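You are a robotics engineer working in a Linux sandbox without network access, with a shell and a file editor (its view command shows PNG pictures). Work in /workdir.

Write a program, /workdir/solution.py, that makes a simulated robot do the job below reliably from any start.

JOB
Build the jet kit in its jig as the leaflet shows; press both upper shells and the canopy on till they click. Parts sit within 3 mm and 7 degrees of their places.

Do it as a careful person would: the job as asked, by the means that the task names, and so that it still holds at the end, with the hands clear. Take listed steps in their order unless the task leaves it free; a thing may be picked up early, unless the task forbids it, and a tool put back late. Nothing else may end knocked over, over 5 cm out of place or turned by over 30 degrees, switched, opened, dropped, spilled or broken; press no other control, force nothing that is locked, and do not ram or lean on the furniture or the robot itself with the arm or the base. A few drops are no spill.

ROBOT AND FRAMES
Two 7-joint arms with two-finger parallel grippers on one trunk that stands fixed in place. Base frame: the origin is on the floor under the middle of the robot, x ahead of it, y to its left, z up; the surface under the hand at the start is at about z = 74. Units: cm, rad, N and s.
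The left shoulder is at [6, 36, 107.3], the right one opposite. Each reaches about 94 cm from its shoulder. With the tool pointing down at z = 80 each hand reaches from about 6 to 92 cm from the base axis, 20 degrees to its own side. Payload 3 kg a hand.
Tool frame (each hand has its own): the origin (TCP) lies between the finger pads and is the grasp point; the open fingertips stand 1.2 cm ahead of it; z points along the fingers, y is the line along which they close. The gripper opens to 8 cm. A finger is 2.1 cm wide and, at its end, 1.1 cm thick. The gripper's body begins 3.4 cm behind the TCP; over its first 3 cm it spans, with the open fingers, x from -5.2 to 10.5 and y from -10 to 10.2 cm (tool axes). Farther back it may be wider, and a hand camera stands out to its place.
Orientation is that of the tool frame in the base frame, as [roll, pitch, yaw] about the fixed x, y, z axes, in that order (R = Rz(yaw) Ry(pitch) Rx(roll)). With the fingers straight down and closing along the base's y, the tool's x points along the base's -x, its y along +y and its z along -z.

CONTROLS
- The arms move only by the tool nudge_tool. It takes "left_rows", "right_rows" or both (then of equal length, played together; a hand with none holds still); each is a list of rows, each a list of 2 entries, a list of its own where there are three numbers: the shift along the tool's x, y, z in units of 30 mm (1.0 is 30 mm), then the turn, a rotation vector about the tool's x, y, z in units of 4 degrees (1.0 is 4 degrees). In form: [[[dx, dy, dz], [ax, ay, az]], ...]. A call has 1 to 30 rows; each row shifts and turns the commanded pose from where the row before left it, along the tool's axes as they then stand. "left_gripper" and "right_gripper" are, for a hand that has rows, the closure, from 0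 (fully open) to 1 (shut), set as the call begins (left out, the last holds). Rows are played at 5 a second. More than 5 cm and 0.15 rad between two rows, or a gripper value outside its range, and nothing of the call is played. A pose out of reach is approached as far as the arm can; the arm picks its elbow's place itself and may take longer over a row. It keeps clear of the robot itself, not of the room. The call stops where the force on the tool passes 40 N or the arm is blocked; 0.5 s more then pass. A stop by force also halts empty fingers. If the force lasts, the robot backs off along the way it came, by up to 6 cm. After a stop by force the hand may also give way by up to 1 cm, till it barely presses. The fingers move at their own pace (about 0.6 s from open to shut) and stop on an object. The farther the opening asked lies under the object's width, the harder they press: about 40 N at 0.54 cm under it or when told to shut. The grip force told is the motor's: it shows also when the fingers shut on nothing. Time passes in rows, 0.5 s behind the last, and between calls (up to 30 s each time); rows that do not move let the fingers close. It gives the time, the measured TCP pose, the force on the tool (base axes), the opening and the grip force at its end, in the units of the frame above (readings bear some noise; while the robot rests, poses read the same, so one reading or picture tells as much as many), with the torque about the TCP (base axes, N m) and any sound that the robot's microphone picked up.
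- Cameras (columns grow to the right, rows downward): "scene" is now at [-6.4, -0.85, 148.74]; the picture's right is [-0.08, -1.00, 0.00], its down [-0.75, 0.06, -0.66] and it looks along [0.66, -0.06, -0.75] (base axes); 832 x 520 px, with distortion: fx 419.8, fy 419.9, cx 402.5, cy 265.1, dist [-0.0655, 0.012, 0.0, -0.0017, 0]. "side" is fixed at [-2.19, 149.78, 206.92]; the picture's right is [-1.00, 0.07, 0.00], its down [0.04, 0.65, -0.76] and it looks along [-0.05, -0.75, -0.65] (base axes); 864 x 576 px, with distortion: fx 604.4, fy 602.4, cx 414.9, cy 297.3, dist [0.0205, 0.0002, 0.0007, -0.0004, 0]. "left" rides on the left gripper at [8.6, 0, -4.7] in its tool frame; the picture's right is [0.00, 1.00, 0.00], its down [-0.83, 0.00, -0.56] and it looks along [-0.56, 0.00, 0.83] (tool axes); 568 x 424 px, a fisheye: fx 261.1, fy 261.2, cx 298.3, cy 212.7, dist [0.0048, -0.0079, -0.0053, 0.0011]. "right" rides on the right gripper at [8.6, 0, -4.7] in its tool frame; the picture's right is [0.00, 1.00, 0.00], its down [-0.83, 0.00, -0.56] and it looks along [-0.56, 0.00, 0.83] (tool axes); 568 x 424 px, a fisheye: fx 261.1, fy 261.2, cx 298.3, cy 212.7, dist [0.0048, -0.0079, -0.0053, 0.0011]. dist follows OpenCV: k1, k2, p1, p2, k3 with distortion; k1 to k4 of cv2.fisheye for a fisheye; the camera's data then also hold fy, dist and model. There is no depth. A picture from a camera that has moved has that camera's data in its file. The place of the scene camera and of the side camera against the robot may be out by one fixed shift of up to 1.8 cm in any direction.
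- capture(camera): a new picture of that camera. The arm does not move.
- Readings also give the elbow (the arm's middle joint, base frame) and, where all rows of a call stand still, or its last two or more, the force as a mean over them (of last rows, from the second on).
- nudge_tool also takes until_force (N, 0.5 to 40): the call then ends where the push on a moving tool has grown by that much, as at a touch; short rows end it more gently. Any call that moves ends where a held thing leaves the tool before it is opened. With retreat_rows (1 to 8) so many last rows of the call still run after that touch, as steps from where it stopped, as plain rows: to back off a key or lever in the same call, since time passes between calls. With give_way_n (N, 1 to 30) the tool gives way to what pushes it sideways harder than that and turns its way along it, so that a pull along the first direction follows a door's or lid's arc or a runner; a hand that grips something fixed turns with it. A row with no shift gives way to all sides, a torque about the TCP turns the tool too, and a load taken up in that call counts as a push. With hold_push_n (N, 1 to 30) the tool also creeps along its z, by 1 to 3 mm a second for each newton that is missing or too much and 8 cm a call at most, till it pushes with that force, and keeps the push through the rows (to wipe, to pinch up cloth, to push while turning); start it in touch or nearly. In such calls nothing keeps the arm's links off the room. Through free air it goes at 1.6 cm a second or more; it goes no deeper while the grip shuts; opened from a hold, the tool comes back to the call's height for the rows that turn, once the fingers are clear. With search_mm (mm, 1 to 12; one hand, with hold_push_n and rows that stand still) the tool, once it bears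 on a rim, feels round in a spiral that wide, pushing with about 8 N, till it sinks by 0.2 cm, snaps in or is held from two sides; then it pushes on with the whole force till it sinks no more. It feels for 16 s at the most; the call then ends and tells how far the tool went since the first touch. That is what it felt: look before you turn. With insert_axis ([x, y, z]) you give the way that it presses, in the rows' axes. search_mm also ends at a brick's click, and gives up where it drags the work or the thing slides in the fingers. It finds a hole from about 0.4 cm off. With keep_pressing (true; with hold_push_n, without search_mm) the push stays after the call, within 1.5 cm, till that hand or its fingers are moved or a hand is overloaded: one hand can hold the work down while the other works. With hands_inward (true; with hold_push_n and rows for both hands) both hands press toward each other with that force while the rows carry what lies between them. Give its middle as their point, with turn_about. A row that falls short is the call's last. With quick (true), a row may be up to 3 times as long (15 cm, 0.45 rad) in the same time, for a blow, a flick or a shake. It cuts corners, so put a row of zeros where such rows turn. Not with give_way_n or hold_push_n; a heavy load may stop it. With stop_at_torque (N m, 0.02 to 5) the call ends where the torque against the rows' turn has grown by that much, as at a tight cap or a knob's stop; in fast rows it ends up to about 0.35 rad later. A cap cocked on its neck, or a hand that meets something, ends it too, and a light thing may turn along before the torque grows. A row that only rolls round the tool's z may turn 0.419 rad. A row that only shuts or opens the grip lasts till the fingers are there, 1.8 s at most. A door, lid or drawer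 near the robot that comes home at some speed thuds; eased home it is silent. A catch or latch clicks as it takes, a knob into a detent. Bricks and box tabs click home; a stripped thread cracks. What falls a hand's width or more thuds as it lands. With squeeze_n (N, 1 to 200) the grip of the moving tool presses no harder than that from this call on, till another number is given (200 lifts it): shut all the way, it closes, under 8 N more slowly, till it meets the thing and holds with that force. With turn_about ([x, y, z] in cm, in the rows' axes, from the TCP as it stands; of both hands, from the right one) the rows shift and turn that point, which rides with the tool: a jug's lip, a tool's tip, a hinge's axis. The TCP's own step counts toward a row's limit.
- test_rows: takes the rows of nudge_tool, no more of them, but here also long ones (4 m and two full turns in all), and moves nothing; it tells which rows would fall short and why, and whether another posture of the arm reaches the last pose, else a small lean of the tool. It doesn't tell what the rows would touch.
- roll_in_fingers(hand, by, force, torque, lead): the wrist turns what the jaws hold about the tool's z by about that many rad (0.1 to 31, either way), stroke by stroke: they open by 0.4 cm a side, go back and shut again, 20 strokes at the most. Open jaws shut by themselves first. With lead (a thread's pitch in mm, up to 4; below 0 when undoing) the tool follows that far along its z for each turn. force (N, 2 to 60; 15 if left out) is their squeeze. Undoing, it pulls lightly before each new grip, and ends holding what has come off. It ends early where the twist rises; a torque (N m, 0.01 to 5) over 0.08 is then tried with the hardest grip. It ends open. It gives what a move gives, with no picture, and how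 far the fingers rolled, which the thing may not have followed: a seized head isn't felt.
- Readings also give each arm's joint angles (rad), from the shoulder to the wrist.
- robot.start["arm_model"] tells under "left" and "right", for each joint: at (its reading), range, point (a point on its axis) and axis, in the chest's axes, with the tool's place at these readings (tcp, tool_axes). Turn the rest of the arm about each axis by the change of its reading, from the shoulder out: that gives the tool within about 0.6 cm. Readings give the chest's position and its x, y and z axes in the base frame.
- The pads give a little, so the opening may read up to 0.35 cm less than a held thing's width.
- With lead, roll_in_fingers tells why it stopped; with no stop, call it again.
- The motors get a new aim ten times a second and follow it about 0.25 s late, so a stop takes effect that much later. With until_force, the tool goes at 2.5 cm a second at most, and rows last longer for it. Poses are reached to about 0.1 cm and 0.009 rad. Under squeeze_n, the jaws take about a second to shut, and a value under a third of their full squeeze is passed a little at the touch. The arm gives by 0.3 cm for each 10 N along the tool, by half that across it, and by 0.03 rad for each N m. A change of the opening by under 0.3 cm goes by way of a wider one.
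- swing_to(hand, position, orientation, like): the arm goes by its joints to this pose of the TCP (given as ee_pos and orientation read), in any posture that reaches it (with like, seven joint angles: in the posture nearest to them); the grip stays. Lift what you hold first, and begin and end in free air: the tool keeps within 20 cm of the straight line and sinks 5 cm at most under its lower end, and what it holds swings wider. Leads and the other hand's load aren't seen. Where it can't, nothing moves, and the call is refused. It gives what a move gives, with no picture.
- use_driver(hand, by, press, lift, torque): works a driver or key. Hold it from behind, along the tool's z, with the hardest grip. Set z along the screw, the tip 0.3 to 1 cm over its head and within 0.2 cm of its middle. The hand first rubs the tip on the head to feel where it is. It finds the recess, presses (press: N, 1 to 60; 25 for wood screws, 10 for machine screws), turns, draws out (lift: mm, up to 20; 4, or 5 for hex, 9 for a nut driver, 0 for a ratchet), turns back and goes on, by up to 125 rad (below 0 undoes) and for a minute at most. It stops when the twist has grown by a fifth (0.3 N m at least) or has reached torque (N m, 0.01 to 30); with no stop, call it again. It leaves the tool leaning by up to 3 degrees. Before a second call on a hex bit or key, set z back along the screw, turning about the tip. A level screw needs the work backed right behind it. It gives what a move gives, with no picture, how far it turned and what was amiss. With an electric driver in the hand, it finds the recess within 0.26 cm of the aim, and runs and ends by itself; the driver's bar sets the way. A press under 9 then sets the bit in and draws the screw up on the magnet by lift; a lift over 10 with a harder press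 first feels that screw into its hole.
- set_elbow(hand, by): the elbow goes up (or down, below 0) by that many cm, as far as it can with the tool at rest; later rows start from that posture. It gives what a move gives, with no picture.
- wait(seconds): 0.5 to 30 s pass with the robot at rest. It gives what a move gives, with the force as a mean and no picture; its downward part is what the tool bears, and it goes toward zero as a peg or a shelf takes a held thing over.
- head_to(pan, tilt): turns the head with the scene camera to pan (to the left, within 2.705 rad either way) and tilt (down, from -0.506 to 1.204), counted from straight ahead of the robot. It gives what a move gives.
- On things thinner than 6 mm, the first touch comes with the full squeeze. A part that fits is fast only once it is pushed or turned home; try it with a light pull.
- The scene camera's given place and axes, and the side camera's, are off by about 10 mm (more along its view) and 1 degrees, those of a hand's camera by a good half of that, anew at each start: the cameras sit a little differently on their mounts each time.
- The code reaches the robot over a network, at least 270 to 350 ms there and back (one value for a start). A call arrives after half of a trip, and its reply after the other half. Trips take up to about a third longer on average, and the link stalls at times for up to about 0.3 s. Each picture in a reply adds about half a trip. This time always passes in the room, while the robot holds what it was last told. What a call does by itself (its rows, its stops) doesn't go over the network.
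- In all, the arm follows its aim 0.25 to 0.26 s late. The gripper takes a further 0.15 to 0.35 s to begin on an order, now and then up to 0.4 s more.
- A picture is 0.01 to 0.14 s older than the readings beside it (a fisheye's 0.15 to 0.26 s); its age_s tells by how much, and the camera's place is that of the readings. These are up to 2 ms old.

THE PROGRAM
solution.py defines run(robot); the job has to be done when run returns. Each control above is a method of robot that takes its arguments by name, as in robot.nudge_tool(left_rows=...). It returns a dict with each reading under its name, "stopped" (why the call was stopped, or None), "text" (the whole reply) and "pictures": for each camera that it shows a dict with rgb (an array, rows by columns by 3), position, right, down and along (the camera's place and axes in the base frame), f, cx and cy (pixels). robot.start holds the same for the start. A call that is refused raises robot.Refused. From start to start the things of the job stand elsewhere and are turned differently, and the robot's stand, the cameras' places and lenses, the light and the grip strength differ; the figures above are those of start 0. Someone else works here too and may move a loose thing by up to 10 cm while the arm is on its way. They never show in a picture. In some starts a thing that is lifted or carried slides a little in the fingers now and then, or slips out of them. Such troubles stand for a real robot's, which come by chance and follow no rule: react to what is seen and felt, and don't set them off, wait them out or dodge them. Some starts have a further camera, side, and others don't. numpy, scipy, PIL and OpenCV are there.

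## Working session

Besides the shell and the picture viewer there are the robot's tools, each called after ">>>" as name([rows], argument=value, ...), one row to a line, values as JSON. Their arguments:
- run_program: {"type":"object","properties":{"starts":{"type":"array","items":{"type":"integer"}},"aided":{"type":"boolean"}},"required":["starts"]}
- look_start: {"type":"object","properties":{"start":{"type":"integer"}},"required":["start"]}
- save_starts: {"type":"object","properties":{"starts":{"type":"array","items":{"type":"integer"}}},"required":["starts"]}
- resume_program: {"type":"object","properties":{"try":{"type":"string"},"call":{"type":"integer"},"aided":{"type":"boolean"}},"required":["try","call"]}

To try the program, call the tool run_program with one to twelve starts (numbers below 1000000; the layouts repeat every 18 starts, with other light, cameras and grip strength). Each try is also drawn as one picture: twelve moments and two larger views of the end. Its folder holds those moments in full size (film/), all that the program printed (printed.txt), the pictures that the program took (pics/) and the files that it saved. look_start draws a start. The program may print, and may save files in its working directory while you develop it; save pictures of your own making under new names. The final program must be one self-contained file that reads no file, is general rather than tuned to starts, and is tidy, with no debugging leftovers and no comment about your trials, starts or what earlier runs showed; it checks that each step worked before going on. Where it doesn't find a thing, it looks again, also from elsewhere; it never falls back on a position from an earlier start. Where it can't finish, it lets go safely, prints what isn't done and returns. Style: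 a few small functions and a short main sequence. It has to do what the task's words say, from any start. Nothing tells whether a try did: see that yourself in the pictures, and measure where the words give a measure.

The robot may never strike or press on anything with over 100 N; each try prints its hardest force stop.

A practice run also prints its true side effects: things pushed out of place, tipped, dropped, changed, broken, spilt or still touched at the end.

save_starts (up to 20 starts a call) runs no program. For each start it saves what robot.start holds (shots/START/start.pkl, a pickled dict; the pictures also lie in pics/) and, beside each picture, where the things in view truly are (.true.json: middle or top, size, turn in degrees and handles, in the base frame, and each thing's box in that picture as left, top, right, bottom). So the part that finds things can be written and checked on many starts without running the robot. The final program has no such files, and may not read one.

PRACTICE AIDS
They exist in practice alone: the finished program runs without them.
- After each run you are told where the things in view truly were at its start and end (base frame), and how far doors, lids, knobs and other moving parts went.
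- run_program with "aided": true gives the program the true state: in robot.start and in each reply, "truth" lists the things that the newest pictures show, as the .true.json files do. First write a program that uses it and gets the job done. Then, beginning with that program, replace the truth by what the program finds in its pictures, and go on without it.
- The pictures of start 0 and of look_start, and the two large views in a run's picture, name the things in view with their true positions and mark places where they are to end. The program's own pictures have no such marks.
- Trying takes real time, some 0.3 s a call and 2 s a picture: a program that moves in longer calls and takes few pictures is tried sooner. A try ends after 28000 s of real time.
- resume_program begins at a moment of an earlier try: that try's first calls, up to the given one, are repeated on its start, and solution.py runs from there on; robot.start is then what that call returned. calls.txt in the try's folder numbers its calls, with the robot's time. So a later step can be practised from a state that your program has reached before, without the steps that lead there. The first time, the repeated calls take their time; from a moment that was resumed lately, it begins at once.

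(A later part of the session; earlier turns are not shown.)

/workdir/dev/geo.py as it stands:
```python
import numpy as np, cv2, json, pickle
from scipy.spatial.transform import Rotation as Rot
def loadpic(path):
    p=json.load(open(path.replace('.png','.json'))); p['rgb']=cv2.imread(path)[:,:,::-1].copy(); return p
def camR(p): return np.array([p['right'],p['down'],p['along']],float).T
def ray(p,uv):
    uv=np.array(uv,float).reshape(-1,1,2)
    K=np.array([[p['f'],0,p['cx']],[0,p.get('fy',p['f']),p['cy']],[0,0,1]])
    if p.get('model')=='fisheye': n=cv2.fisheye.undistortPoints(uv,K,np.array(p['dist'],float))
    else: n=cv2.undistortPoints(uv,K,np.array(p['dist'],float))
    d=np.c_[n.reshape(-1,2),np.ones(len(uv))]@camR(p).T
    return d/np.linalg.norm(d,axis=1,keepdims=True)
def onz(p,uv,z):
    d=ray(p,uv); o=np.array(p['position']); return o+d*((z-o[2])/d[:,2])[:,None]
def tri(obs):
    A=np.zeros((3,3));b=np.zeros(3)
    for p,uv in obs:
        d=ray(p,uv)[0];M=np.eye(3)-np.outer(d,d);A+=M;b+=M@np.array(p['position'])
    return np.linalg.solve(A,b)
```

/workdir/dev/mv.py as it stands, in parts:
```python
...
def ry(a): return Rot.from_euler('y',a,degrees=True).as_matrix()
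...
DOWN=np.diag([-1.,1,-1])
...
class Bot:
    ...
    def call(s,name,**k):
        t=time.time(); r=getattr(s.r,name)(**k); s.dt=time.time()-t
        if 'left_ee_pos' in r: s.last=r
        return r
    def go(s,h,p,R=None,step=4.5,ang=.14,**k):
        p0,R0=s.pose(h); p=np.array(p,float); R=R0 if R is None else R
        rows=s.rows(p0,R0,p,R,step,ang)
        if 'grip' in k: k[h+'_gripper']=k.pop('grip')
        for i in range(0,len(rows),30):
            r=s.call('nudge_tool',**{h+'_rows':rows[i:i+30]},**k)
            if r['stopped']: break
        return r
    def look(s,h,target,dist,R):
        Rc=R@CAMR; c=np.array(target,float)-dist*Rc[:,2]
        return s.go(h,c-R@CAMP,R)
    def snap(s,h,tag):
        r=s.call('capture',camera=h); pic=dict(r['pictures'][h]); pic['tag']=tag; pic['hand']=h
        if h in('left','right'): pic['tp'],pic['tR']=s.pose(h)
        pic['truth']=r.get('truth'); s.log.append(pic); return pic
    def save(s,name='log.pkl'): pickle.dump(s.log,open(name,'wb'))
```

```bash
cd /workdir; ls runs/003_start3 runs/003_start3/pics | head -60; head -c 1500 runs/003_start3/calls.txt; head -c 1500 runs/003_start3/printed.txt
```

```text
runs/003_start3:
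calls.txt
film
film.png
log.pkl
pics
printed.txt
solution.py

runs/003_start3/pics:
000_left.json
000_left.png
000_right.json
000_right.png
000_scene.json
000_scene.png
000_side.json
000_side.png
003_left.json
003_left.png
006_left.json
006_left.png
008_left.json
008_left.png
010_left.json
010_left.png
013_left.json
013_left.png
015_left.json
015_left.png
017_left.json
017_left.png
020_left.json
020_left.png
022_left.json
022_left.png
024_left.json
024_left.png
027_left.json
027_left.png
029_left.json
029_left.png
1 2.2 s nudge_tool
2 4.6 s nudge_tool
3 4.9 s capture
4 6.5 s nudge_tool
5 6.9 s capture
6 8.8 s nudge_tool
7 9.2 s capture
8 10.4 s nudge_tool
9 10.7 s capture
10 12.1 s nudge_tool
11 12.4 s capture
12 14.2 s nudge_tool
13 14.5 s capture
14 16.1 s nudge_tool
15 16.4 s capture
16 18.1 s nudge_tool
17 18.4 s capture
18 20.0 s nudge_tool
19 20.4 s capture
20 22.8 s nudge_tool
21 23.1 s capture
22 25.5 s nudge_tool
23 25.8 s capture
24 27.4 s nudge_tool
25 27.8 s capture
dict_keys(['stopped', 'text', 'time_s', 'left_ee_pos', 'left_orientation', 'left_force', 'left_moment', 'left_finger_gap', 'left_grasp_force', 'left_joint angles', 'left_elbow', 'right_ee_pos', 'right_orientation', 'right_force', 'right_moment', 'right_finger_gap', 'right_grasp_force', 'right_joint angles', 'right_elbow', 'chest position', 'chest axes', 'head pan, tilt', 'truth', 'pictures', 'arm_model'])
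[{'name': 'nose ballast', 'centre': [38.8, 12.8, 75.7], 'size': [1.6, 1.8, 1.5], 'yaw': 0.0, 'tilt': 0, 'foot_top_z': [75.0, 76.5]}, {'name': 'cockpit tub', 'centre': [34.0, 7.0, 76.0], 'size': [6.0, 2.6, 2.1], 'yaw': -1.0, 'tilt': 0, 'foot_top_z': [75.0, 77.1]}, {'name': 'ejection seat', 'centre': [64.2, 6.9, 76.5], 'size': [1.4, 1.4, 3.0], 'yaw': 120.0, 'tilt': 0, 'foot_top_z': [75.0, 78.0]}, {'name': 'ejection seat', 'centre': [33.6, -28.6, 76.5], 'size': [1.4, 1.4, 3.0], 'yaw': -10.0, 'tilt': 0, 'foot_top_z': [75.0, 78.0]}, {'name': 'air intake', 'centre': [58.1, 46.4, 75.1], 'size': [4.5, 1.5, 2.3], 'yaw': 155.0, 'tilt': 0, 'foot_top_z': [74.0, 76.3]}, {'name': 'jet engine', 'centre': [39.5, -6.2, 76.0], 'size': [2.0, 2.0, 6.6], 'yaw': -180.0, 'tilt': 90, 'foot_top_z': [75.0, 77.0]}, {'name': 'exhaust nozzle', 'centre': [38.0, -24.1, 76.1], 'size': [2.2, 2.2, 2.6], 'yaw': 18.0, 'tilt': 90, 'foot_top_z': [75.0, 77.2]}, {'name': 'port kit wing', 'centre': [57.8, -26.0, 76.7], 'size': [9.4, 11.4, 0.9], 'yaw': -90.0, 'tilt': 0, 'foot_top_z': [76.2, 77.1]}, {'name': 'tail fi
```

```bash
cd /workdir; cat >> dev/geo.py <<'E'
def proj(p,X):
    X=np.asarray(X,float); c=(X-np.array(p['position']))@camR(p)
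    if p.get('model')=='fisheye':
        r=np.hypot(c[...,0],c[...,1])+1e-9; t=np.arctan2(r,c[...,2]); k=p['dist']; t2=t*t
        s=t*(1+t2*(k[0]+t2*(k[1]+t2*(k[2]+t2*k[3]))))/r
        return np.stack([p['cx']+p['f']*s*c[...,0],p['cy']+p['fy']*s*c[...,1]],-1)
    x=c[...,0]/c[...,2];y=c[...,1]/c[...,2];k=p['dist'];r2=x*x+y*y;s=1+r2*(k[0]+r2*(k[1]+r2*k[4]))
    return np.stack([p['cx']+p['f']*(x*s+2*k[2]*x*y+k[3]*(r2+2*x*x)),p['cy']+p['fy']*(y*s+k[2]*(r2+2*y*y)+2*k[3]*x*y)],-1)
def ortho(p,o,ex,ey,w,h,res):
    g=np.stack(np.meshgrid((np.arange(int(w*res))+.5)/res-w/2,(np.arange(int(h*res))+.5)/res-h/2),-1)
    X=np.array(o)+g[...,:1]*np.array(ex)+g[...,1:]*np.array(ey)
    uv=proj(p,X).astype(np.float32)
    return cv2.remap(p['rgb'],uv[...,0],uv[...,1],cv2.INTER_CUBIC)
def show(name,im): cv2.imwrite(f'/workdir/v/{name}.png',np.ascontiguousarray(im[:,:,::-1]))
def grid(ims,n):
    ims=list(ims); h=max(i.shape[0] for i in ims); w=max(i.shape[1] for i in ims)
    ims=[np.pad(i,((0,h-i.shape[0]+2),(0,w-i.shape[1]+2),(0,0))) for i in ims]
    while len(ims)%n: ims.append(np.zeros_like(ims[0]))
    return np.vstack([np.hstack(ims[i:i+n]) for i in range(0,len(ims),n)])
E
cat > /tmp/a.py <<'E'
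import sys; sys.path.insert(0,'dev')
from geo import *
L=pickle.load(open('runs/003_start3/log.pkl','rb'))
show('a',grid([p['rgb'][::-1,::-1] for p in [L[0],L[1],L[5],L[7],L[9],L[11]]],3))
E
python3 /tmp/a.py
```

```text
(no output)
```

View /workdir/v/a.png

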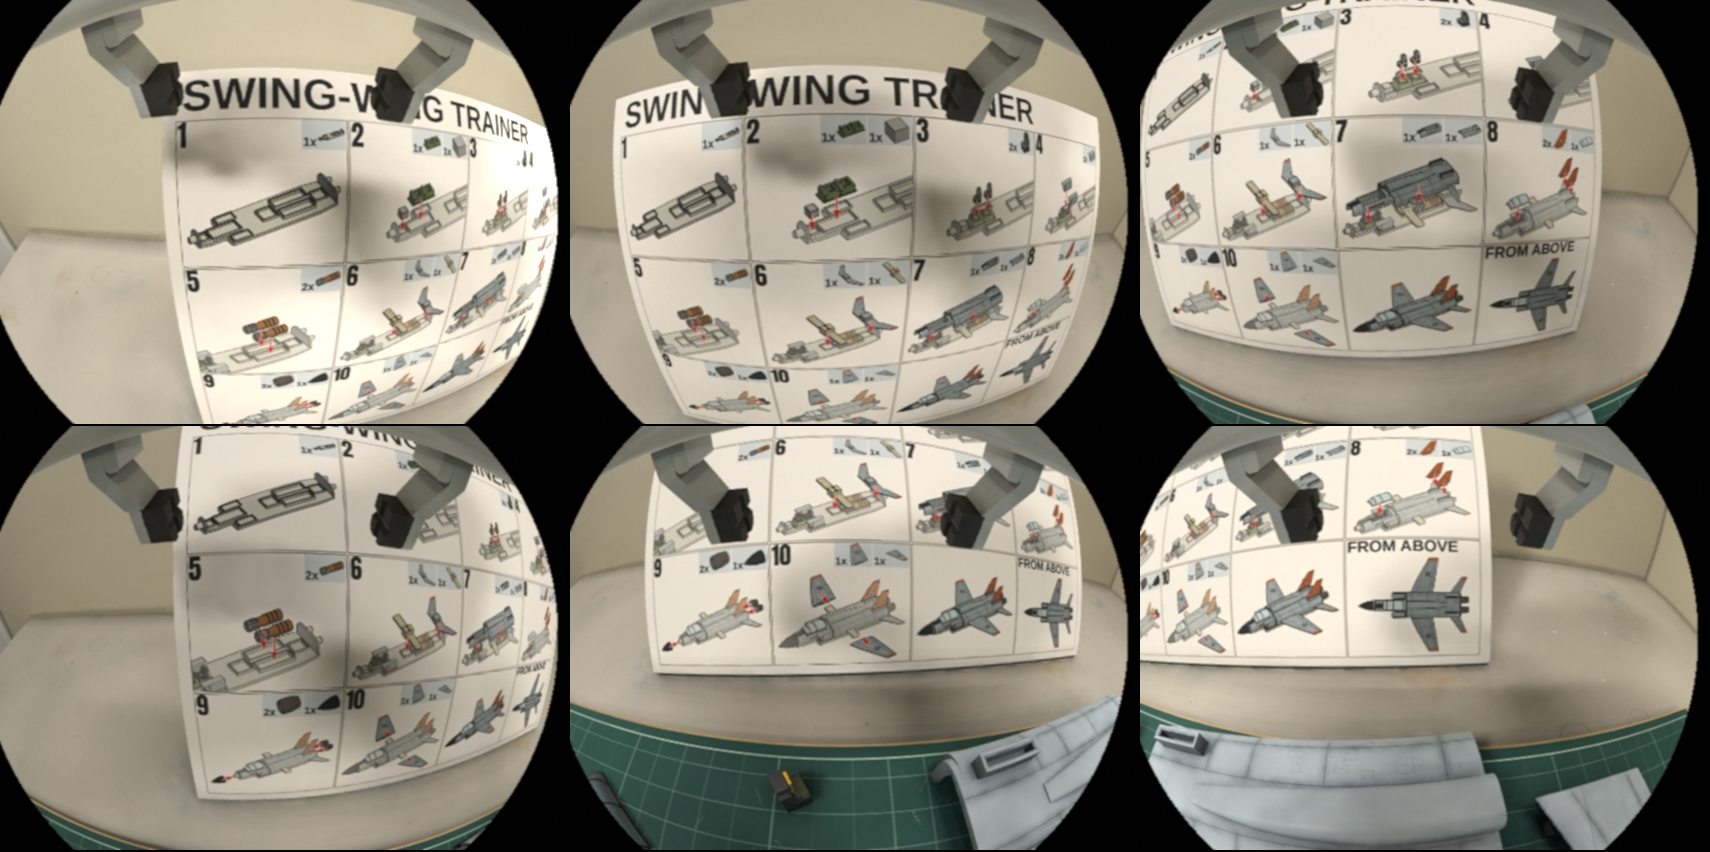

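```bash
cd /workdir; cat > /tmp/a.py <<'E'
import sys; sys.path.insert(0,'dev')
from geo import *
for s in range(18):
    o=[]
    for c in('left','right'):
        im=cv2.imread(f'shots/{s}/pics/000_{c}.png').astype(np.float32).mean(2)[60:280,100:480]
        g1=cv2.GaussianBlur(im,(0,0),.7);g2=cv2.GaussianBlur(im,(0,0),1.5);g3=cv2.GaussianBlur(im,(0,0),3)
        o+= [np.std(g1-g2)/np.std(g2-g3), np.median(np.abs(im-g1)), im.mean(), (im>250).mean()]
    print(s,np.round(o,2))
E
python3 /tmp/a.py
```

```text
0 [  0.82   0.9  124.07   0.     0.63   0.68 111.78   0.  ]
1 [ 0.79  0.7  90.32  0.    0.71  0.54 88.21  0.  ]
2 [7.9000e-01 6.3000e-01 1.2999e+02 0.0000e+00 7.7000e-01 7.4000e-01
 1.3386e+02 1.0000e-02]
3 [6.8000e-01 6.5000e-01 1.4381e+02 0.0000e+00 8.3000e-01 7.3000e-01
 1.5748e+02 1.0000e-02]
4 [6.9000e-01 7.1000e-01 1.3272e+02 4.0000e-02 7.0000e-01 5.2000e-01
 1.6150e+02 5.0000e-02]
5 [6.6000e-01 6.4000e-01 1.2972e+02 0.0000e+00 7.2000e-01 6.5000e-01
 1.2970e+02 1.0000e-02]
6 [7.9000e-01 7.8000e-01 1.5815e+02 9.0000e-02 8.1000e-01 6.7000e-01
 1.4709e+02 3.0000e-02]
7 [8.8000e-01 9.3000e-01 1.3419e+02 1.0000e-02 8.2000e-01 6.1000e-01
 1.2950e+02 0.0000e+00]
8 [8.2000e-01 9.7000e-01 1.4421e+02 5.0000e-02 8.7000e-01 8.6000e-01
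 1.5227e+02 8.0000e-02]
9 [7.3000e-01 5.8000e-01 1.1376e+02 1.0000e-02 8.6000e-01 6.6000e-01
 1.1890e+02 3.0000e-02]
10 [  0.86   0.73 145.24   0.     0.76   0.57 124.1    0.  ]
11 [8.3000e-01 7.6000e-01 1.4896e+02 1.0000e-02 9.1000e-01 6.7000e-01
 8.9050e+01 0.0000e+00]
12 [7.6000e-01 7.4000e-01 1.4904e+02 2.0000e-02 8.4000e-01 6.8000e-01
 1.4215e+02 0.0000e+00]
13 [  0.65   0.58 151.96   0.     0.81   0.56 151.41   0.  ]
14 [7.700e-01 6.600e-01 9.838e+01 1.000e-02 7.400e-01 5.800e-01 1.156e+02
 0.000e+00]
15 [  0.85   0.6  135.65   0.     0.65   0.59 145.78   0.  ]
16 [  0.64   0.77 125.8    0.     0.78   0.63 111.96   0.  ]
17 [ 0.84  0.67 95.75  0.    0.82  0.63 97.62  0.  ]
```

```bash
cd /workdir; cat > /tmp/x.py <<'E'
def run(robot):
    b=Bot(robot)
    Z=[[0,0,0],[0,0,0]]
    def P(t,h='right'): print(t,b.last['time_s'],b.last[h+'_ee_pos'],b.last[h+'_orientation'],b.last[h+'_force'],round(b.dt,2))
    b.go('right',[40,-40,100],DOWN); P('go 40 -40 100')
    b.call('wait',seconds=1); P('wait')
    b.call('nudge_tool',right_rows=[Z]); P('zero')
    b.call('nudge_tool',right_rows=[Z]*5); P('zero5')
    for d in ([1,0,0],[-1,0,0],[0,1,0],[0,-1,0],[0,0,1],[0,0,-1],[.1,0,0],[.1,0,0],[.03,0,0],[.03,0,0],[-.03,0,0],[-.03,0,0],[0,.01,0],[0,.01,0]):
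        b.call('nudge_tool',right_rows=[[d,[0,0,0]]]); P(str(d))
        b.call('wait',seconds=.5); P('  wait')
    for d in ([1,0,0],[-1,0,0],[0,1,0],[0,-1,0]):
        b.call('nudge_tool',right_rows=[[d,[0,0,0]]]*4+[Z]*3); P('4x'+str(d))
        b.call('wait',seconds=.5); P('  wait')
    p0=np.array([75,-5.5,74.5]); up=np.array([20,0,24.5]); 
    R=ry(-17)@DOWN
    for h,us in(('left',[15,5]),('right',[-5,-15])):
      for i,v in enumerate([.78,.5,.22]):
        for j,u in enumerate(us):
            r=b.look(h,p0+up*v+[0,u,0],13,R)
            b.call('wait',seconds=.5)
            pic=b.snap(h,f'leaf{i}{j}')
      b.go(h,[50,40 if h=='left' else -40,100],DOWN)
    b.save()
E
cat dev/mv.py /tmp/x.py > solution.py
```

```text
(no output)
```

>>> run_program(starts=[7])

```text
start 7: the program ran to its end; ended at 108 s after 78 calls; force stops 0; side effects: none; picture: runs/004_start7/film.png
truly, at the start (base frame, cm): nose ballast middle [62.0, 3.2, 75.7], turned -10.0 degrees; cockpit tub middle [38.0, 35.9, 75.9], turned 25.0 degrees; ejection seat middle [66.5, 5.6, 76.5], turned 36.0 degrees; ejection seat middle [36.3, -21.4, 75.5], turned 117.0 degrees; air intake middle [46.2, 35.2, 76.1], turned 8.0 degrees; jet engine middle [44.5, -11.2, 76.0], turned -180.0 degrees; exhaust nozzle middle [43.0, -29.1, 76.1], turned 18.0 degrees; port kit wing middle [62.8, -31.0, 76.7], turned -90.0 degrees; tail fin middle [42.5, -41.9, 77.9], turned -90.0 degrees; air intake middle [36.7, 0.5, 75.1], turned 85.0 degrees; jet engine middle [44.5, -21.0, 76.0], turned -180.0 degrees; exhaust nozzle middle [43.0, -34.9, 76.1], turned 18.0 degrees; starboard kit wing middle [61.7, -41.0, 76.7], turned -90.0 degrees; tail fin middle [47.3, -41.9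, 77.9], turned -90.0 degrees; spar carrier middle [62.7, 22.0, 76.2], turned -90.0 degrees; tailplane middle [61.7, 32.1, 75.9], turned -90.0 degrees
truly, at the end (base frame, cm): nose ballast middle [62.0, 3.2, 75.7], turned -10.0 degrees; cockpit tub middle [38.0, 35.9, 75.9], turned 25.0 degrees; ejection seat middle [66.5, 5.6, 76.5], turned 36.0 degrees; ejection seat middle [36.3, -21.4, 75.5], turned 117.0 degrees; air intake middle [46.2, 35.2, 76.1], turned 8.0 degrees; jet engine middle [44.5, -11.2, 76.0], turned -180.0 degrees; exhaust nozzle middle [43.0, -29.1, 76.1], turned 18.0 degrees; port kit wing middle [62.8, -31.0, 76.7], turned -90.0 degrees; tail fin middle [42.5, -41.9, 77.9], turned -90.0 degrees; air intake middle [36.7, 0.5, 75.1], turned 85.0 degrees; jet engine middle [44.5, -21.0, 76.0], turned -180.0 degrees; exhaust nozzle middle [43.0, -34.9, 76.1], turned 18.0 degrees; starboard kit wing middle [61.7, -41.0, 76.7], turned -90.0 degrees; tail fin middle [47.3, -41.9, 77.9], turned -90.0 degrees; spar carrier middle [62.7, 22.0, 76.2], turned -90.0 degrees; tailplane middle [61.7, 32.1, 75.9], turned -90.0 degrees
 wait 13.8 [39.96, -37.03, 100.08] [3.141, 0.0, -3.14] [-0.8, 0.4, -0.5] 0.75
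[0, -1, 0] 14.9 [39.91, -39.95, 100.14] [3.14, 0.0, -3.14] [-0.1, -0.5, 0.5] 0.45
  wait 16.3 [39.91, -39.91, 100.13] [3.141, 0.0, -3.14] [0.1, 0.0, -0.5] 0.46
[0, 0, 1] 17.3 [39.89, -39.91, 97.18] [3.141, 0.0, 3.142] [-0.8, 0.8, 0.1] 0.35
  wait 18.7 [39.9, -39.91, 97.16] [3.141, 0.0, -3.14] [0.0, 0.2, -0.6] 0.48
[0, 0, -1] 19.7 [40.01, -39.94, 100.16] [3.141, 0.002, -3.14] [-0.6, -0.1, -0.6] 0.69
  wait 21.0 [39.98, -39.93, 100.14] [3.141, 0.0, -3.14] [-0.1, -0.8, -0.5] 0.49
[0.1, 0, 0] 22.1 [39.68, -39.92, 100.14] [3.141, 0.0, 3.142] [0.2, 0.1, -0.2] 0.35
  wait 23.4 [39.69, -39.92, 100.14] [3.141, 0.0, -3.14] [0.3, -0.1, 0.8] 0.35
[0.1, 0, 0] 24.5 [39.36, -39.96, 100.17] [3.141, 0.0, -3.14] [0.1, -0.2, -0.6] 0.32
  wait 25.8 [39.37, -39.96, 100.16] [3.141, 0.0, -3.14] [-0.3, -0.7, 0.6] 0.6
[0.03, 0, 0] 26.8 [39.38, -39.96, 100.16] [3.141, 0.0, -3.14] [0.6, 0.0, -0.5] 0.34
  wait 28.2 [39.38, -39.96, 100.16] [3.141, 0.0, -3.14] [0.2, 0.1, -0.3] 0.39
[0.03, 0, 0] 29.2 [39.22, -40.0, 100.07] [3.141, 0.0, -3.14] [0.4, 0.0, 0.0] 0.31
  wait 30.6 [39.22, -40.02, 100.08] [3.141, 0.0, 3.142] [0.6, -0.3, 0.2] 0.55
[-0.03, 0, 0] 31.6 [39.34, -40.04, 100.08] [3.141, 0.0, 3.142] [0.4, 0.3, 0.0] 0.58
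  wait 33.0 [39.33, -40.04, 100.09] [3.141, 0.0, -3.14] [-1.2, 0.2, 0.6] 0.34
[-0.03, 0, 0] 34.1 [39.33, -40.04, 100.09] [3.141, 0.0, 3.142] [-0.1, 0.9, -0.3] 0.34
  wait 35.4 [39.33, -40.03, 100.09] [3.141, 0.0, 3.142] [0.4, 0.4, 0.2] 0.35
[0, 0.01, 0] 36.5 [39.33, -40.03, 100.09] [3.141, 0.0, -3.14] [0.4, -0.6, -0.5] 0.35
  wait 37.8 [39.33, -40.04, 100.09] [3.141, 0.0, -3.14] [-0.1, -0.4, -0.3] 0.6
[0, 0.01, 0] 38.8 [39.34, -39.94, 100.08] [3.141, 0.0, -3.14] [0.1, 0.2, -0.2] 0.45
  wait 40.2 [39.34, -39.95, 100.08] [3.141, 0.0, -3.14] [-0.2, 0.8, -0.3] 0.35
4x[1, 0, 0] 43.4 [27.42, -39.96, 100.03] [3.141, 0.0, 3.142] [-0.5, 0.0, -0.6] 0.86
  wait 44.8 [27.41, -39.96, 100.03] [3.141, 0.0, 3.142] [0.0, -0.2, -0.3] 0.67
4x[-1, 0, 0] 47.0 [39.35, -39.94, 99.99] [3.141, 0.0, -3.14] [1.4, 0.2, 0.2] 0.9
  wait 48.4 [39.34, -39.94, 99.99] [3.141, 0.0, -3.14] [0.1, -0.5, -0.3] 0.5
4x[0, 1, 0] 50.7 [39.37, -28.01, 99.97] [3.141, 0.0, 3.142] [-1.1, 0.0, -0.1] 0.91
  wait 52.0 [39.37, -28.02, 99.97] [3.141, 0.0, 3.142] [-0.2, 0.1, 0.6] 0.59
4x[0, -1, 0] 54.2 [39.44, -40.05, 100.0] [3.141, 0.0, -3.14] [0.0, 0.1, -0.2] 0.68
  wait 55.6 [39.44, -40.05, 100.0] [3.141, 0.0, -3.14] [-0.7, -0.4, -0.1] 0.38
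```

```bash
cd /workdir; head -12 runs/004_start7/printed.txt; cat > /tmp/a.py <<'E'
import sys; sys.path.insert(0,'dev')
from geo import *
L=pickle.load(open('runs/004_start7/log.pkl','rb'))
def rect(p):
    R=camR(p); return ortho(p,p['position']+13*R[:,2],-R[:,0],-R[:,1],11.5,10,46)
o=[0,1,6,7,2,3,8,9,4,5,10,11]
show('a',grid([rect(L[i]) for i in o[:6]],3));show('b',grid([rect(L[i]) for i in o[6:]],3))
E
python3 /tmp/a.py
```

```text
go 40 -40 100 1.8 [39.9, -40.1, 100.04] [3.14, 0.004, -3.141] [0.8, 0.0, 0.0] 0.77
wait 3.6 [39.93, -40.07, 100.1] [3.141, 0.0, -3.14] [0.4, 0.6, 0.3] 0.67
zero 4.7 [39.93, -40.07, 100.1] [3.141, 0.0, -3.14] [-0.3, -0.4, -0.8] 0.45
zero5 6.6 [39.93, -40.07, 100.1] [3.141, 0.0, -3.14] [-0.1, 0.2, -0.3] 0.66
[1, 0, 0] 7.7 [36.97, -40.05, 100.08] [3.141, 0.002, -3.14] [-0.4, -0.4, -0.4] 0.79
  wait 9.0 [36.97, -40.04, 100.09] [3.141, 0.0, 3.142] [-0.3, -0.3, 0.7] 0.4
[-1, 0, 0] 10.1 [39.89, -40.02, 100.2] [3.141, -0.002, 3.142] [-0.6, -0.3, 0.7] 0.39
  wait 11.4 [39.9, -40.02, 100.08] [3.141, 0.0, -3.14] [-0.2, 0.3, -0.3] 0.47
[0, 1, 0] 12.5 [39.95, -37.01, 100.06] [-3.14, 0.0, 3.142] [0.2, 0.2, 0.2] 0.34
  wait 13.8 [39.96, -37.03, 100.08] [3.141, 0.0, -3.14] [-0.8, 0.4, -0.5] 0.75
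[0, -1, 0] 14.9 [39.91, -39.95, 100.14] [3.14, 0.0, -3.14] [-0.1, -0.5, 0.5] 0.45
  wait 16.3 [39.91, -39.91, 100.13] [3.141, 0.0, -3.14] [0.1, 0.0, -0.5] 0.46
```

View /workdir/v/a.png

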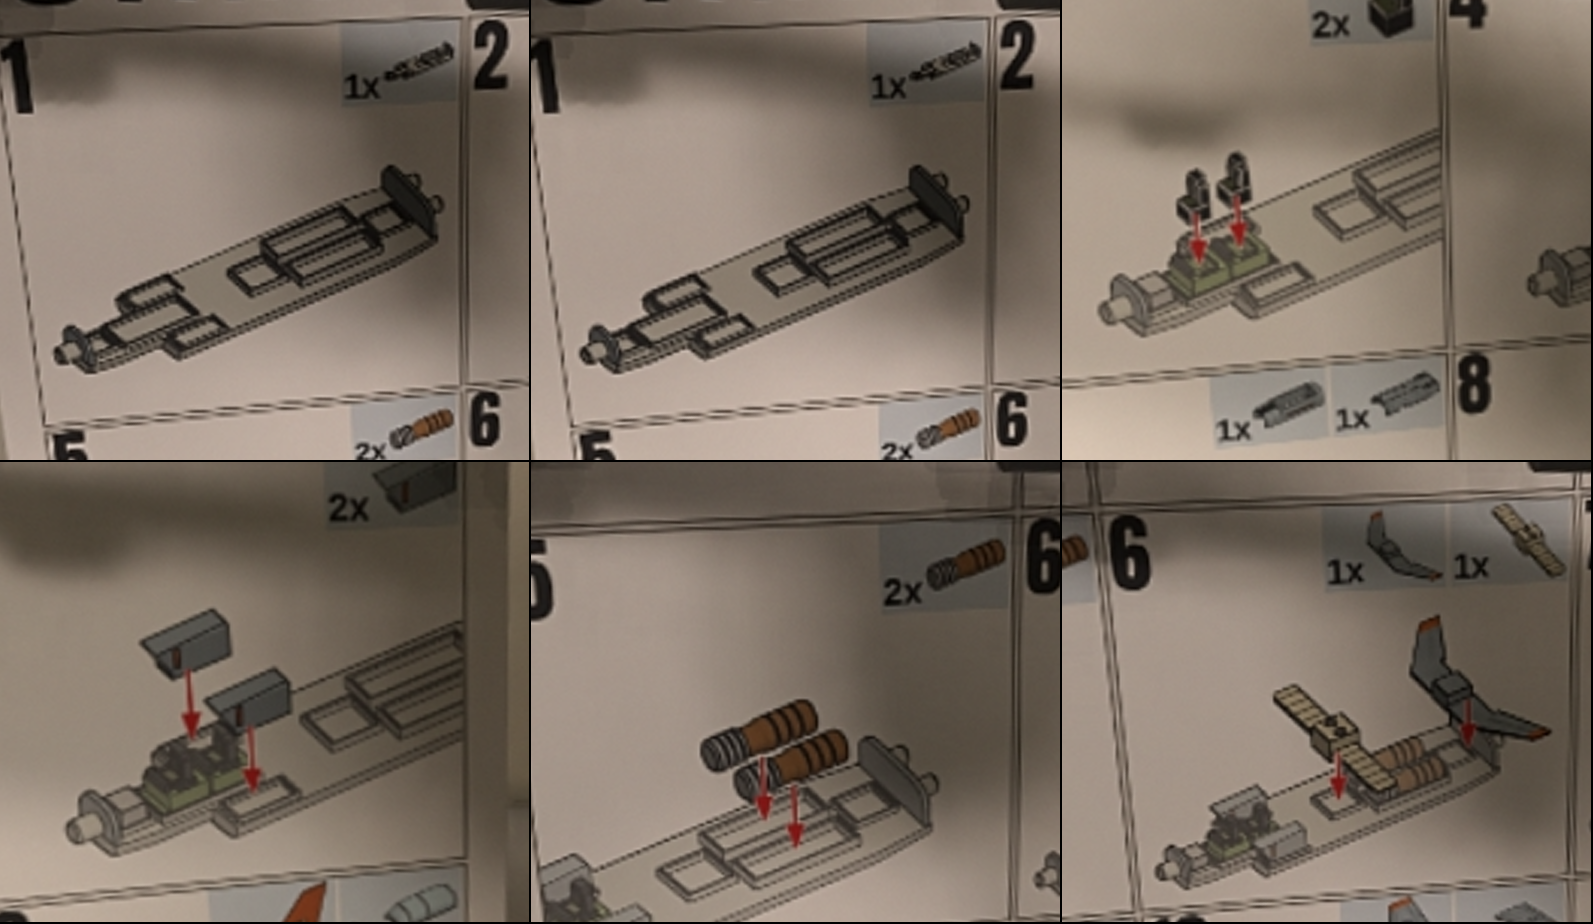

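View /workdir/v/b.png

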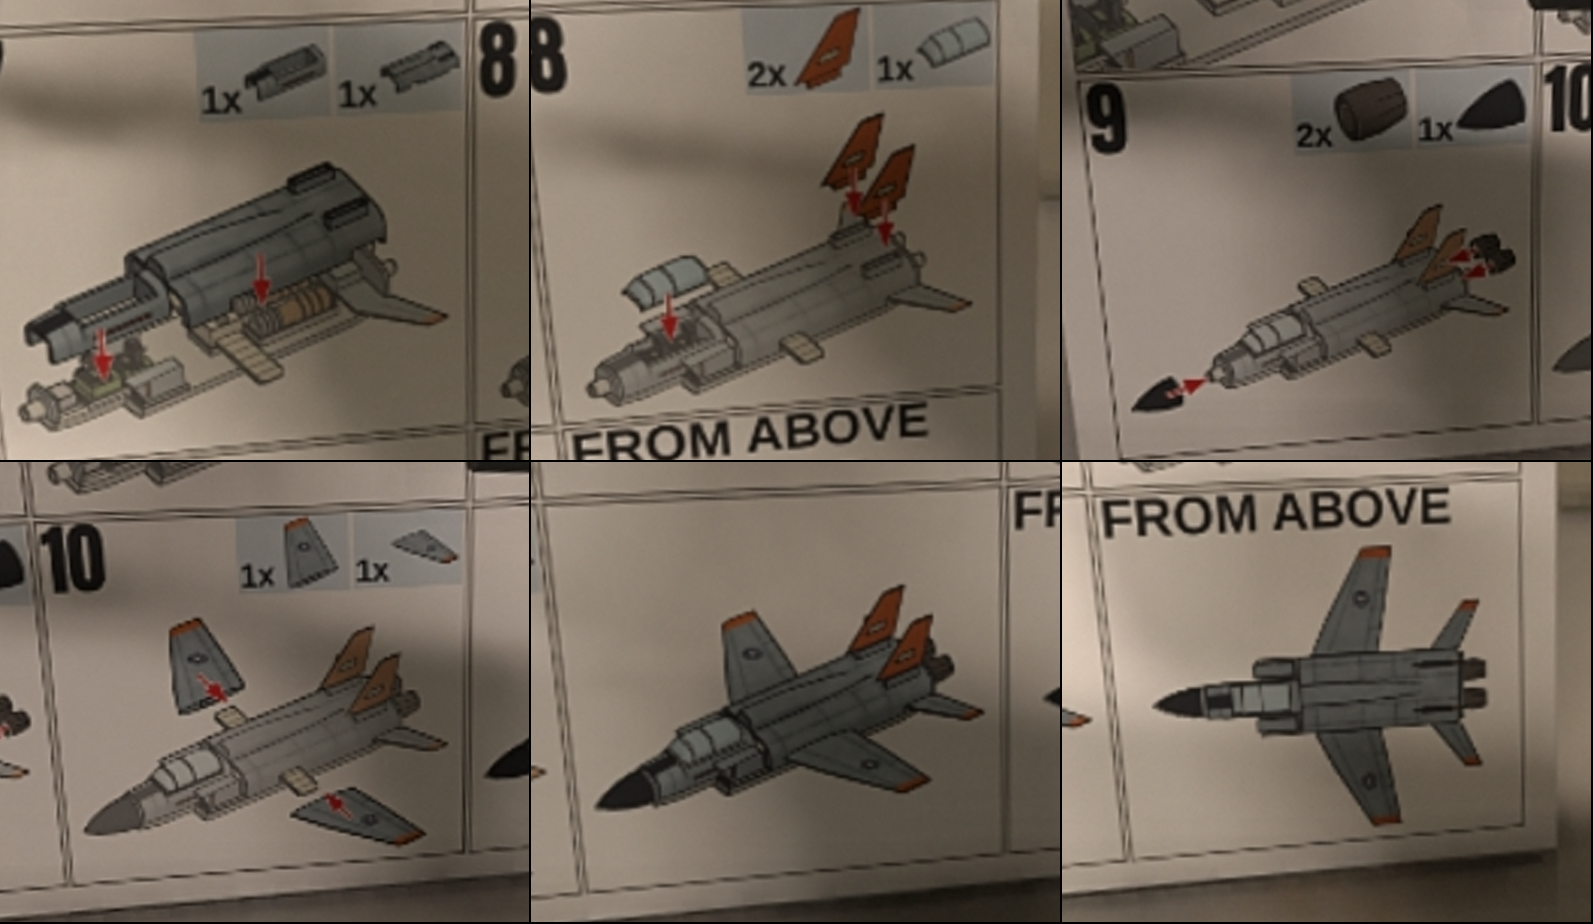

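```bash
cd /workdir
cat > dev/mv.py <<'E'
import numpy as np, cv2, pickle, time
from scipy.spatial.transform import Rotation as Rot
np.set_printoptions(precision=3,suppress=True,linewidth=160)
def rz(a): return Rot.from_euler('z',a,degrees=True).as_matrix()
def ry(a): return Rot.from_euler('y',a,degrees=True).as_matrix()
def rx(a): return Rot.from_euler('x',a,degrees=True).as_matrix()
DOWN=np.diag([-1.,1,-1]); Z=[[0,0,0],[0,0,0]]
CAMP=np.array([8.6,0,-4.7]); CAMR=np.array([[0,1,0],[-.8269,0,-.5623],[-.5623,0,.8269]]).T
class Bot:
    def __init__(s,robot):
        s.r=robot; s.last=robot.start; s.log=[]; s.cmd={h:s.pose(h) for h in('left','right')}
    def pose(s,h):
        return np.array(s.last[h+'_ee_pos'],float),Rot.from_euler('xyz',s.last[h+'_orientation']).as_matrix()
    def rows(s,p0,R0,p,R,step=4.5,ang=.14):
        rv=Rot.from_matrix(R0.T@R).as_rotvec()
        n=int(max(1,np.ceil(np.linalg.norm(p-p0)/step),np.ceil(np.linalg.norm(rv)/ang)))
        out=[];Rc=R0
        for i in range(n):
            out.append([(Rc.T@(p-p0)/n/3).tolist(),(np.degrees(rv)/n/4).tolist()]); Rc=Rc@Rot.from_rotvec(rv/n).as_matrix()
        return out
    def call(s,name,**k):
        t=time.time(); r=getattr(s.r,name)(**k); s.dt=time.time()-t
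        if 'left_ee_pos' in r: s.last=r
        return r
    def go(s,h,p,R=None,step=4.5,ang=.14,settle=3,**k):
        p0,R0=s.cmd[h]; p=np.array(p,float); R=R0 if R is None else R
        rows=s.rows(p0,R0,p,R,step,ang)+[Z]*settle
        if 'grip' in k: k[h+'_gripper']=k.pop('grip')
        for i in range(0,len(rows),30):
            r=s.call('nudge_tool',**{h+'_rows':rows[i:i+30]},**k)
            if r['stopped']: break
        s.cmd[h]=(p,R); pm,Rm=s.pose(h)
        if r['stopped'] or np.linalg.norm(pm-p)>.6 or Rot.from_matrix(R.T@Rm).magnitude()>.03:
            print('SHORT',h,p,pm,r['stopped'],'|',r['text'].split('time_s')[0][:300]); s.cmd[h]=(pm,Rm)
        return r
    def look(s,h,target,dist,R):
        Rc=R@CAMR; c=np.array(target,float)-dist*Rc[:,2]
        return s.go(h,c-R@CAMP,R)
    def snap(s,h,tag):
        r=s.call('capture',camera=h); pic=dict(r['pictures'][h]); pic['tag']=tag; pic['hand']=h
        if h in('left','right'): pic['tp'],pic['tR']=s.pose(h); pic['gap']=r[h+'_finger_gap']
        pic['truth']=r.get('truth'); s.log.append(pic); return pic
    def save(s,name='log.pkl'): pickle.dump(s.log,open(name,'wb'))
E
cat > /tmp/x.py <<'E'
def run(robot):
    b=Bot(robot)
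    w=[t for t in robot.start['truth'] if t['name']=='port kit wing'][0]
    o=np.array(w['centre'])-[72.8,-31,76.7]
    b.go('right',[35,-45,105],DOWN)
    h='left'
    def V(t,d,az,tilt,tag):
        b.look(h,o+t,d,rz(az)@ry(34.2-tilt)@DOWN); b.snap(h,tag)
    V([60,0,75],28,0,20,'hi')
    for y in np.arange(14,-24,-4.5): V([63,y,78],14,0,0,'top')
    for y in np.arange(-22,15,6): V([63,y,78],14,0,45,'near')
    V([60,10,75],28,0,20,'hi')
    for y in np.arange(12,-24,-6.5): V([63,y,78],15,-80,45,'fromnose')
    V([60,0,75],28,-40,20,'hi');V([60,0,75],28,20,20,'hi')
    for y in np.arange(-20,15,6.5): V([63,y,78],15,80,40,'fromtail')
    V([60,0,75],28,120,20,'hi');V([60,0,75],28,170,20,'hi')
    for y in np.arange(12,-24,-6): V([63,y,78],15,170,35,'far')
    V([60,0,75],28,170,20,'hi')
    b.save()
E
cat dev/mv.py /tmp/x.py > solution.py
```

```text
(no output)
```

>>> run_program(starts=[15,10], aided=true)

```text
start 15: the program crashed; ended at 7 s after 3 calls; force stops 0; side effects: none; picture: runs/005_start15/film.png
truly, at the start (base frame, cm): nose ballast middle [50.7, 20.2, 75.7], turned 155.0 degrees; cockpit tub middle [39.1, 15.9, 76.0], turned -61.0 degrees; ejection seat middle [32.1, -21.8, 75.5], turned 102.0 degrees; ejection seat middle [45.7, 26.7, 76.5], turned 118.0 degrees; air intake middle [63.6, 20.5, 76.1], turned 101.0 degrees; jet engine middle [39.5, -6.2, 76.0], turned 180.0 degrees; exhaust nozzle middle [38.0, -24.1, 76.1], turned 18.0 degrees; port kit wing middle [57.8, -26.0, 76.7], turned -90.0 degrees; tail fin middle [37.5, -37.0, 77.9], turned -90.0 degrees; air intake middle [60.0, 44.4, 74.7], turned -40.0 degrees; jet engine middle [39.5, -16.0, 76.0], turned 180.0 degrees; exhaust nozzle middle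 [38.0, -29.9, 76.1], turned 18.0 degrees; starboard kit wing middle [56.7, -36.0, 76.7], turned -90.0 degrees; tail fin middle [42.3, -37.0, 77.9], turned -90.0 degrees; spar carrier middle [57.7, 27.0, 76.2], turned -90.0 degrees; tailplane middle [47.8, 41.3, 75.9], turned 24.0 degrees
truly, at the end (base frame, cm): nose ballast middle [50.7, 20.2, 75.7], turned 155.0 degrees; cockpit tub middle [39.1, 15.9, 76.0], turned -61.0 degrees; ejection seat middle [32.1, -21.8, 75.5], turned 102.0 degrees; ejection seat middle [45.7, 26.7, 76.5], turned 118.0 degrees; air intake middle [63.6, 20.5, 76.1], turned 101.0 degrees; jet engine middle [39.5, -6.2, 76.0], turned 180.0 degrees; exhaust nozzle middle [38.0, -24.1, 76.1], turned 18.0 degrees; port kit wing middle [57.8, -26.0, 76.7], turned -90.0 degrees; tail fin middle [37.5, -37.0, 77.9], turned -90.0 degrees; air intake middle [60.0, 44.4, 74.7], turned -40.0 degrees; jet engine middle [39.5, -16.0, 76.0], turned 180.0 degrees; exhaust nozzle middle [38.0, -29.9, 76.1], turned 18.0 degrees; starboard kit wing middle [56.7, -36.0, 76.7], turned -90.0 degrees; tail fin middle [42.3, -37.0, 77.9], turned -90.0 degrees; spar carrier middle [57.7, 27.0, 76.2], turned -90.0 degrees; tailplane middle [47.8, 41.3, 75.9], turned 24.0 degrees
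Traceback (most recent call last):
  File "solution.py", line 52, in run
    V([60,0,75],28,0,20,'hi')
    ~^^^^^^^^^^^^^^^^^^^^^^^^
  File "solution.py", line 51, in V
    b.look(h,o+t,d,rz(az)@ry(34.2-tilt)@DOWN); b.snap(h,tag)
                                               ~~~~~~^^^^^^^
  File "solution.py", line 41, in snap
    if h in('left','right'): pic['tp'],pic['tR']=s.pose(h); pic['gap']=r[h+'_finger_gap']
                                                                       ~^^^^^^^^^^^^^^^^^
KeyError: 'left_finger_gap'

start 10: the program crashed; ended at 6 s after 3 calls; force stops 0; side effects: none; picture: runs/005_start10/film.png
truly, at the start (base frame, cm): nose ballast middle [30.7, -8.2, 75.7], turned -143.0 degrees; cockpit tub middle [26.4, 13.0, 75.0], turned -90.0 degrees; ejection seat middle [38.4, 32.1, 76.5], turned -107.0 degrees; ejection seat middle [47.6, -13.3, 76.5], turned -91.0 degrees; air intake middle [54.9, 19.6, 76.1], turned 2.0 degrees; jet engine middle [34.5, -1.2, 76.0], turned -180.0 degrees; exhaust nozzle middle [33.0, -19.1, 76.1], turned 18.0 degrees; port kit wing middle [52.8, -21.0, 76.7], turned -90.0 degrees; tail fin middle [32.5, -31.9, 77.9], turned -90.0 degrees; air intake middle [36.4, 11.1, 76.1], turned 130.0 degrees; jet engine middle [34.5, -11.0, 76.0], turned -180.0 degrees; exhaust nozzle middle [33.0, -24.9, 76.1], turned 18.0 degrees; starboard kit wing middle [51.7, -31.0, 76.7], turned -90.0 degrees; tail fin middle [37.3, -31.9, 77.9], turned -90.0 degrees; spar carrier middle [53.3, 33.1, 76.2], turned -104.0 degrees; tailplane middle [51.7, 42.1, 75.9], turned -90.0 degrees
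truly, at the end (base frame, cm): nose ballast middle [30.7, -8.2, 75.7], turned -143.0 degrees; cockpit tub middle [26.4, 13.0, 75.0], turned -90.0 degrees; ejection seat middle [38.4, 32.1, 76.5], turned -107.0 degrees; ejection seat middle [47.6, -13.3, 76.5], turned -91.0 degrees; air intake middle [54.9, 19.6, 76.1], turned 2.0 degrees; jet engine middle [34.5, -1.2, 76.0], turned -180.0 degrees; exhaust nozzle middle [33.0, -19.1, 76.1], turned 18.0 degrees; port kit wing middle [52.8, -21.0, 76.7], turned -90.0 degrees; tail fin middle [32.5, -31.9, 77.9], turned -90.0 degrees; air intake middle [36.4, 11.1, 76.1], turned 130.0 degrees; jet engine middle [34.5, -11.0, 76.0], turned -180.0 degrees; exhaust nozzle middle [33.0, -24.9, 76.1], turned 18.0 degrees; starboard kit wing middle [51.7, -31.0, 76.7], turned -90.0 degrees; tail fin middle [37.3, -31.9, 77.9], turned -90.0 degrees; spar carrier middle [53.3, 33.1, 76.2], turned -104.0 degrees; tailplane middle [51.7, 42.1, 75.9], turned -90.0 degrees
Traceback (most recent call last):
  File "solution.py", line 52, in run
    V([60,0,75],28,0,20,'hi')
    ~^^^^^^^^^^^^^^^^^^^^^^^^
  File "solution.py", line 51, in V
    b.look(h,o+t,d,rz(az)@ry(34.2-tilt)@DOWN); b.snap(h,tag)
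                                               ~~~~~~^^^^^^^
  File "solution.py", line 41, in snap
    if h in('left','right'): pic['tp'],pic['tR']=s.pose(h); pic['gap']=r[h+'_finger_gap']
                                                                       ~^^^^^^^^^^^^^^^^^
KeyError: 'left_finger_gap'
```

```bash
cd /workdir; sed -i "s/pic\['gap'\]=r\[h/pic['gap']=s.last[h/" dev/mv.py; cat dev/mv.py /tmp/x.py > solution.py
```

```text
(no output)
```

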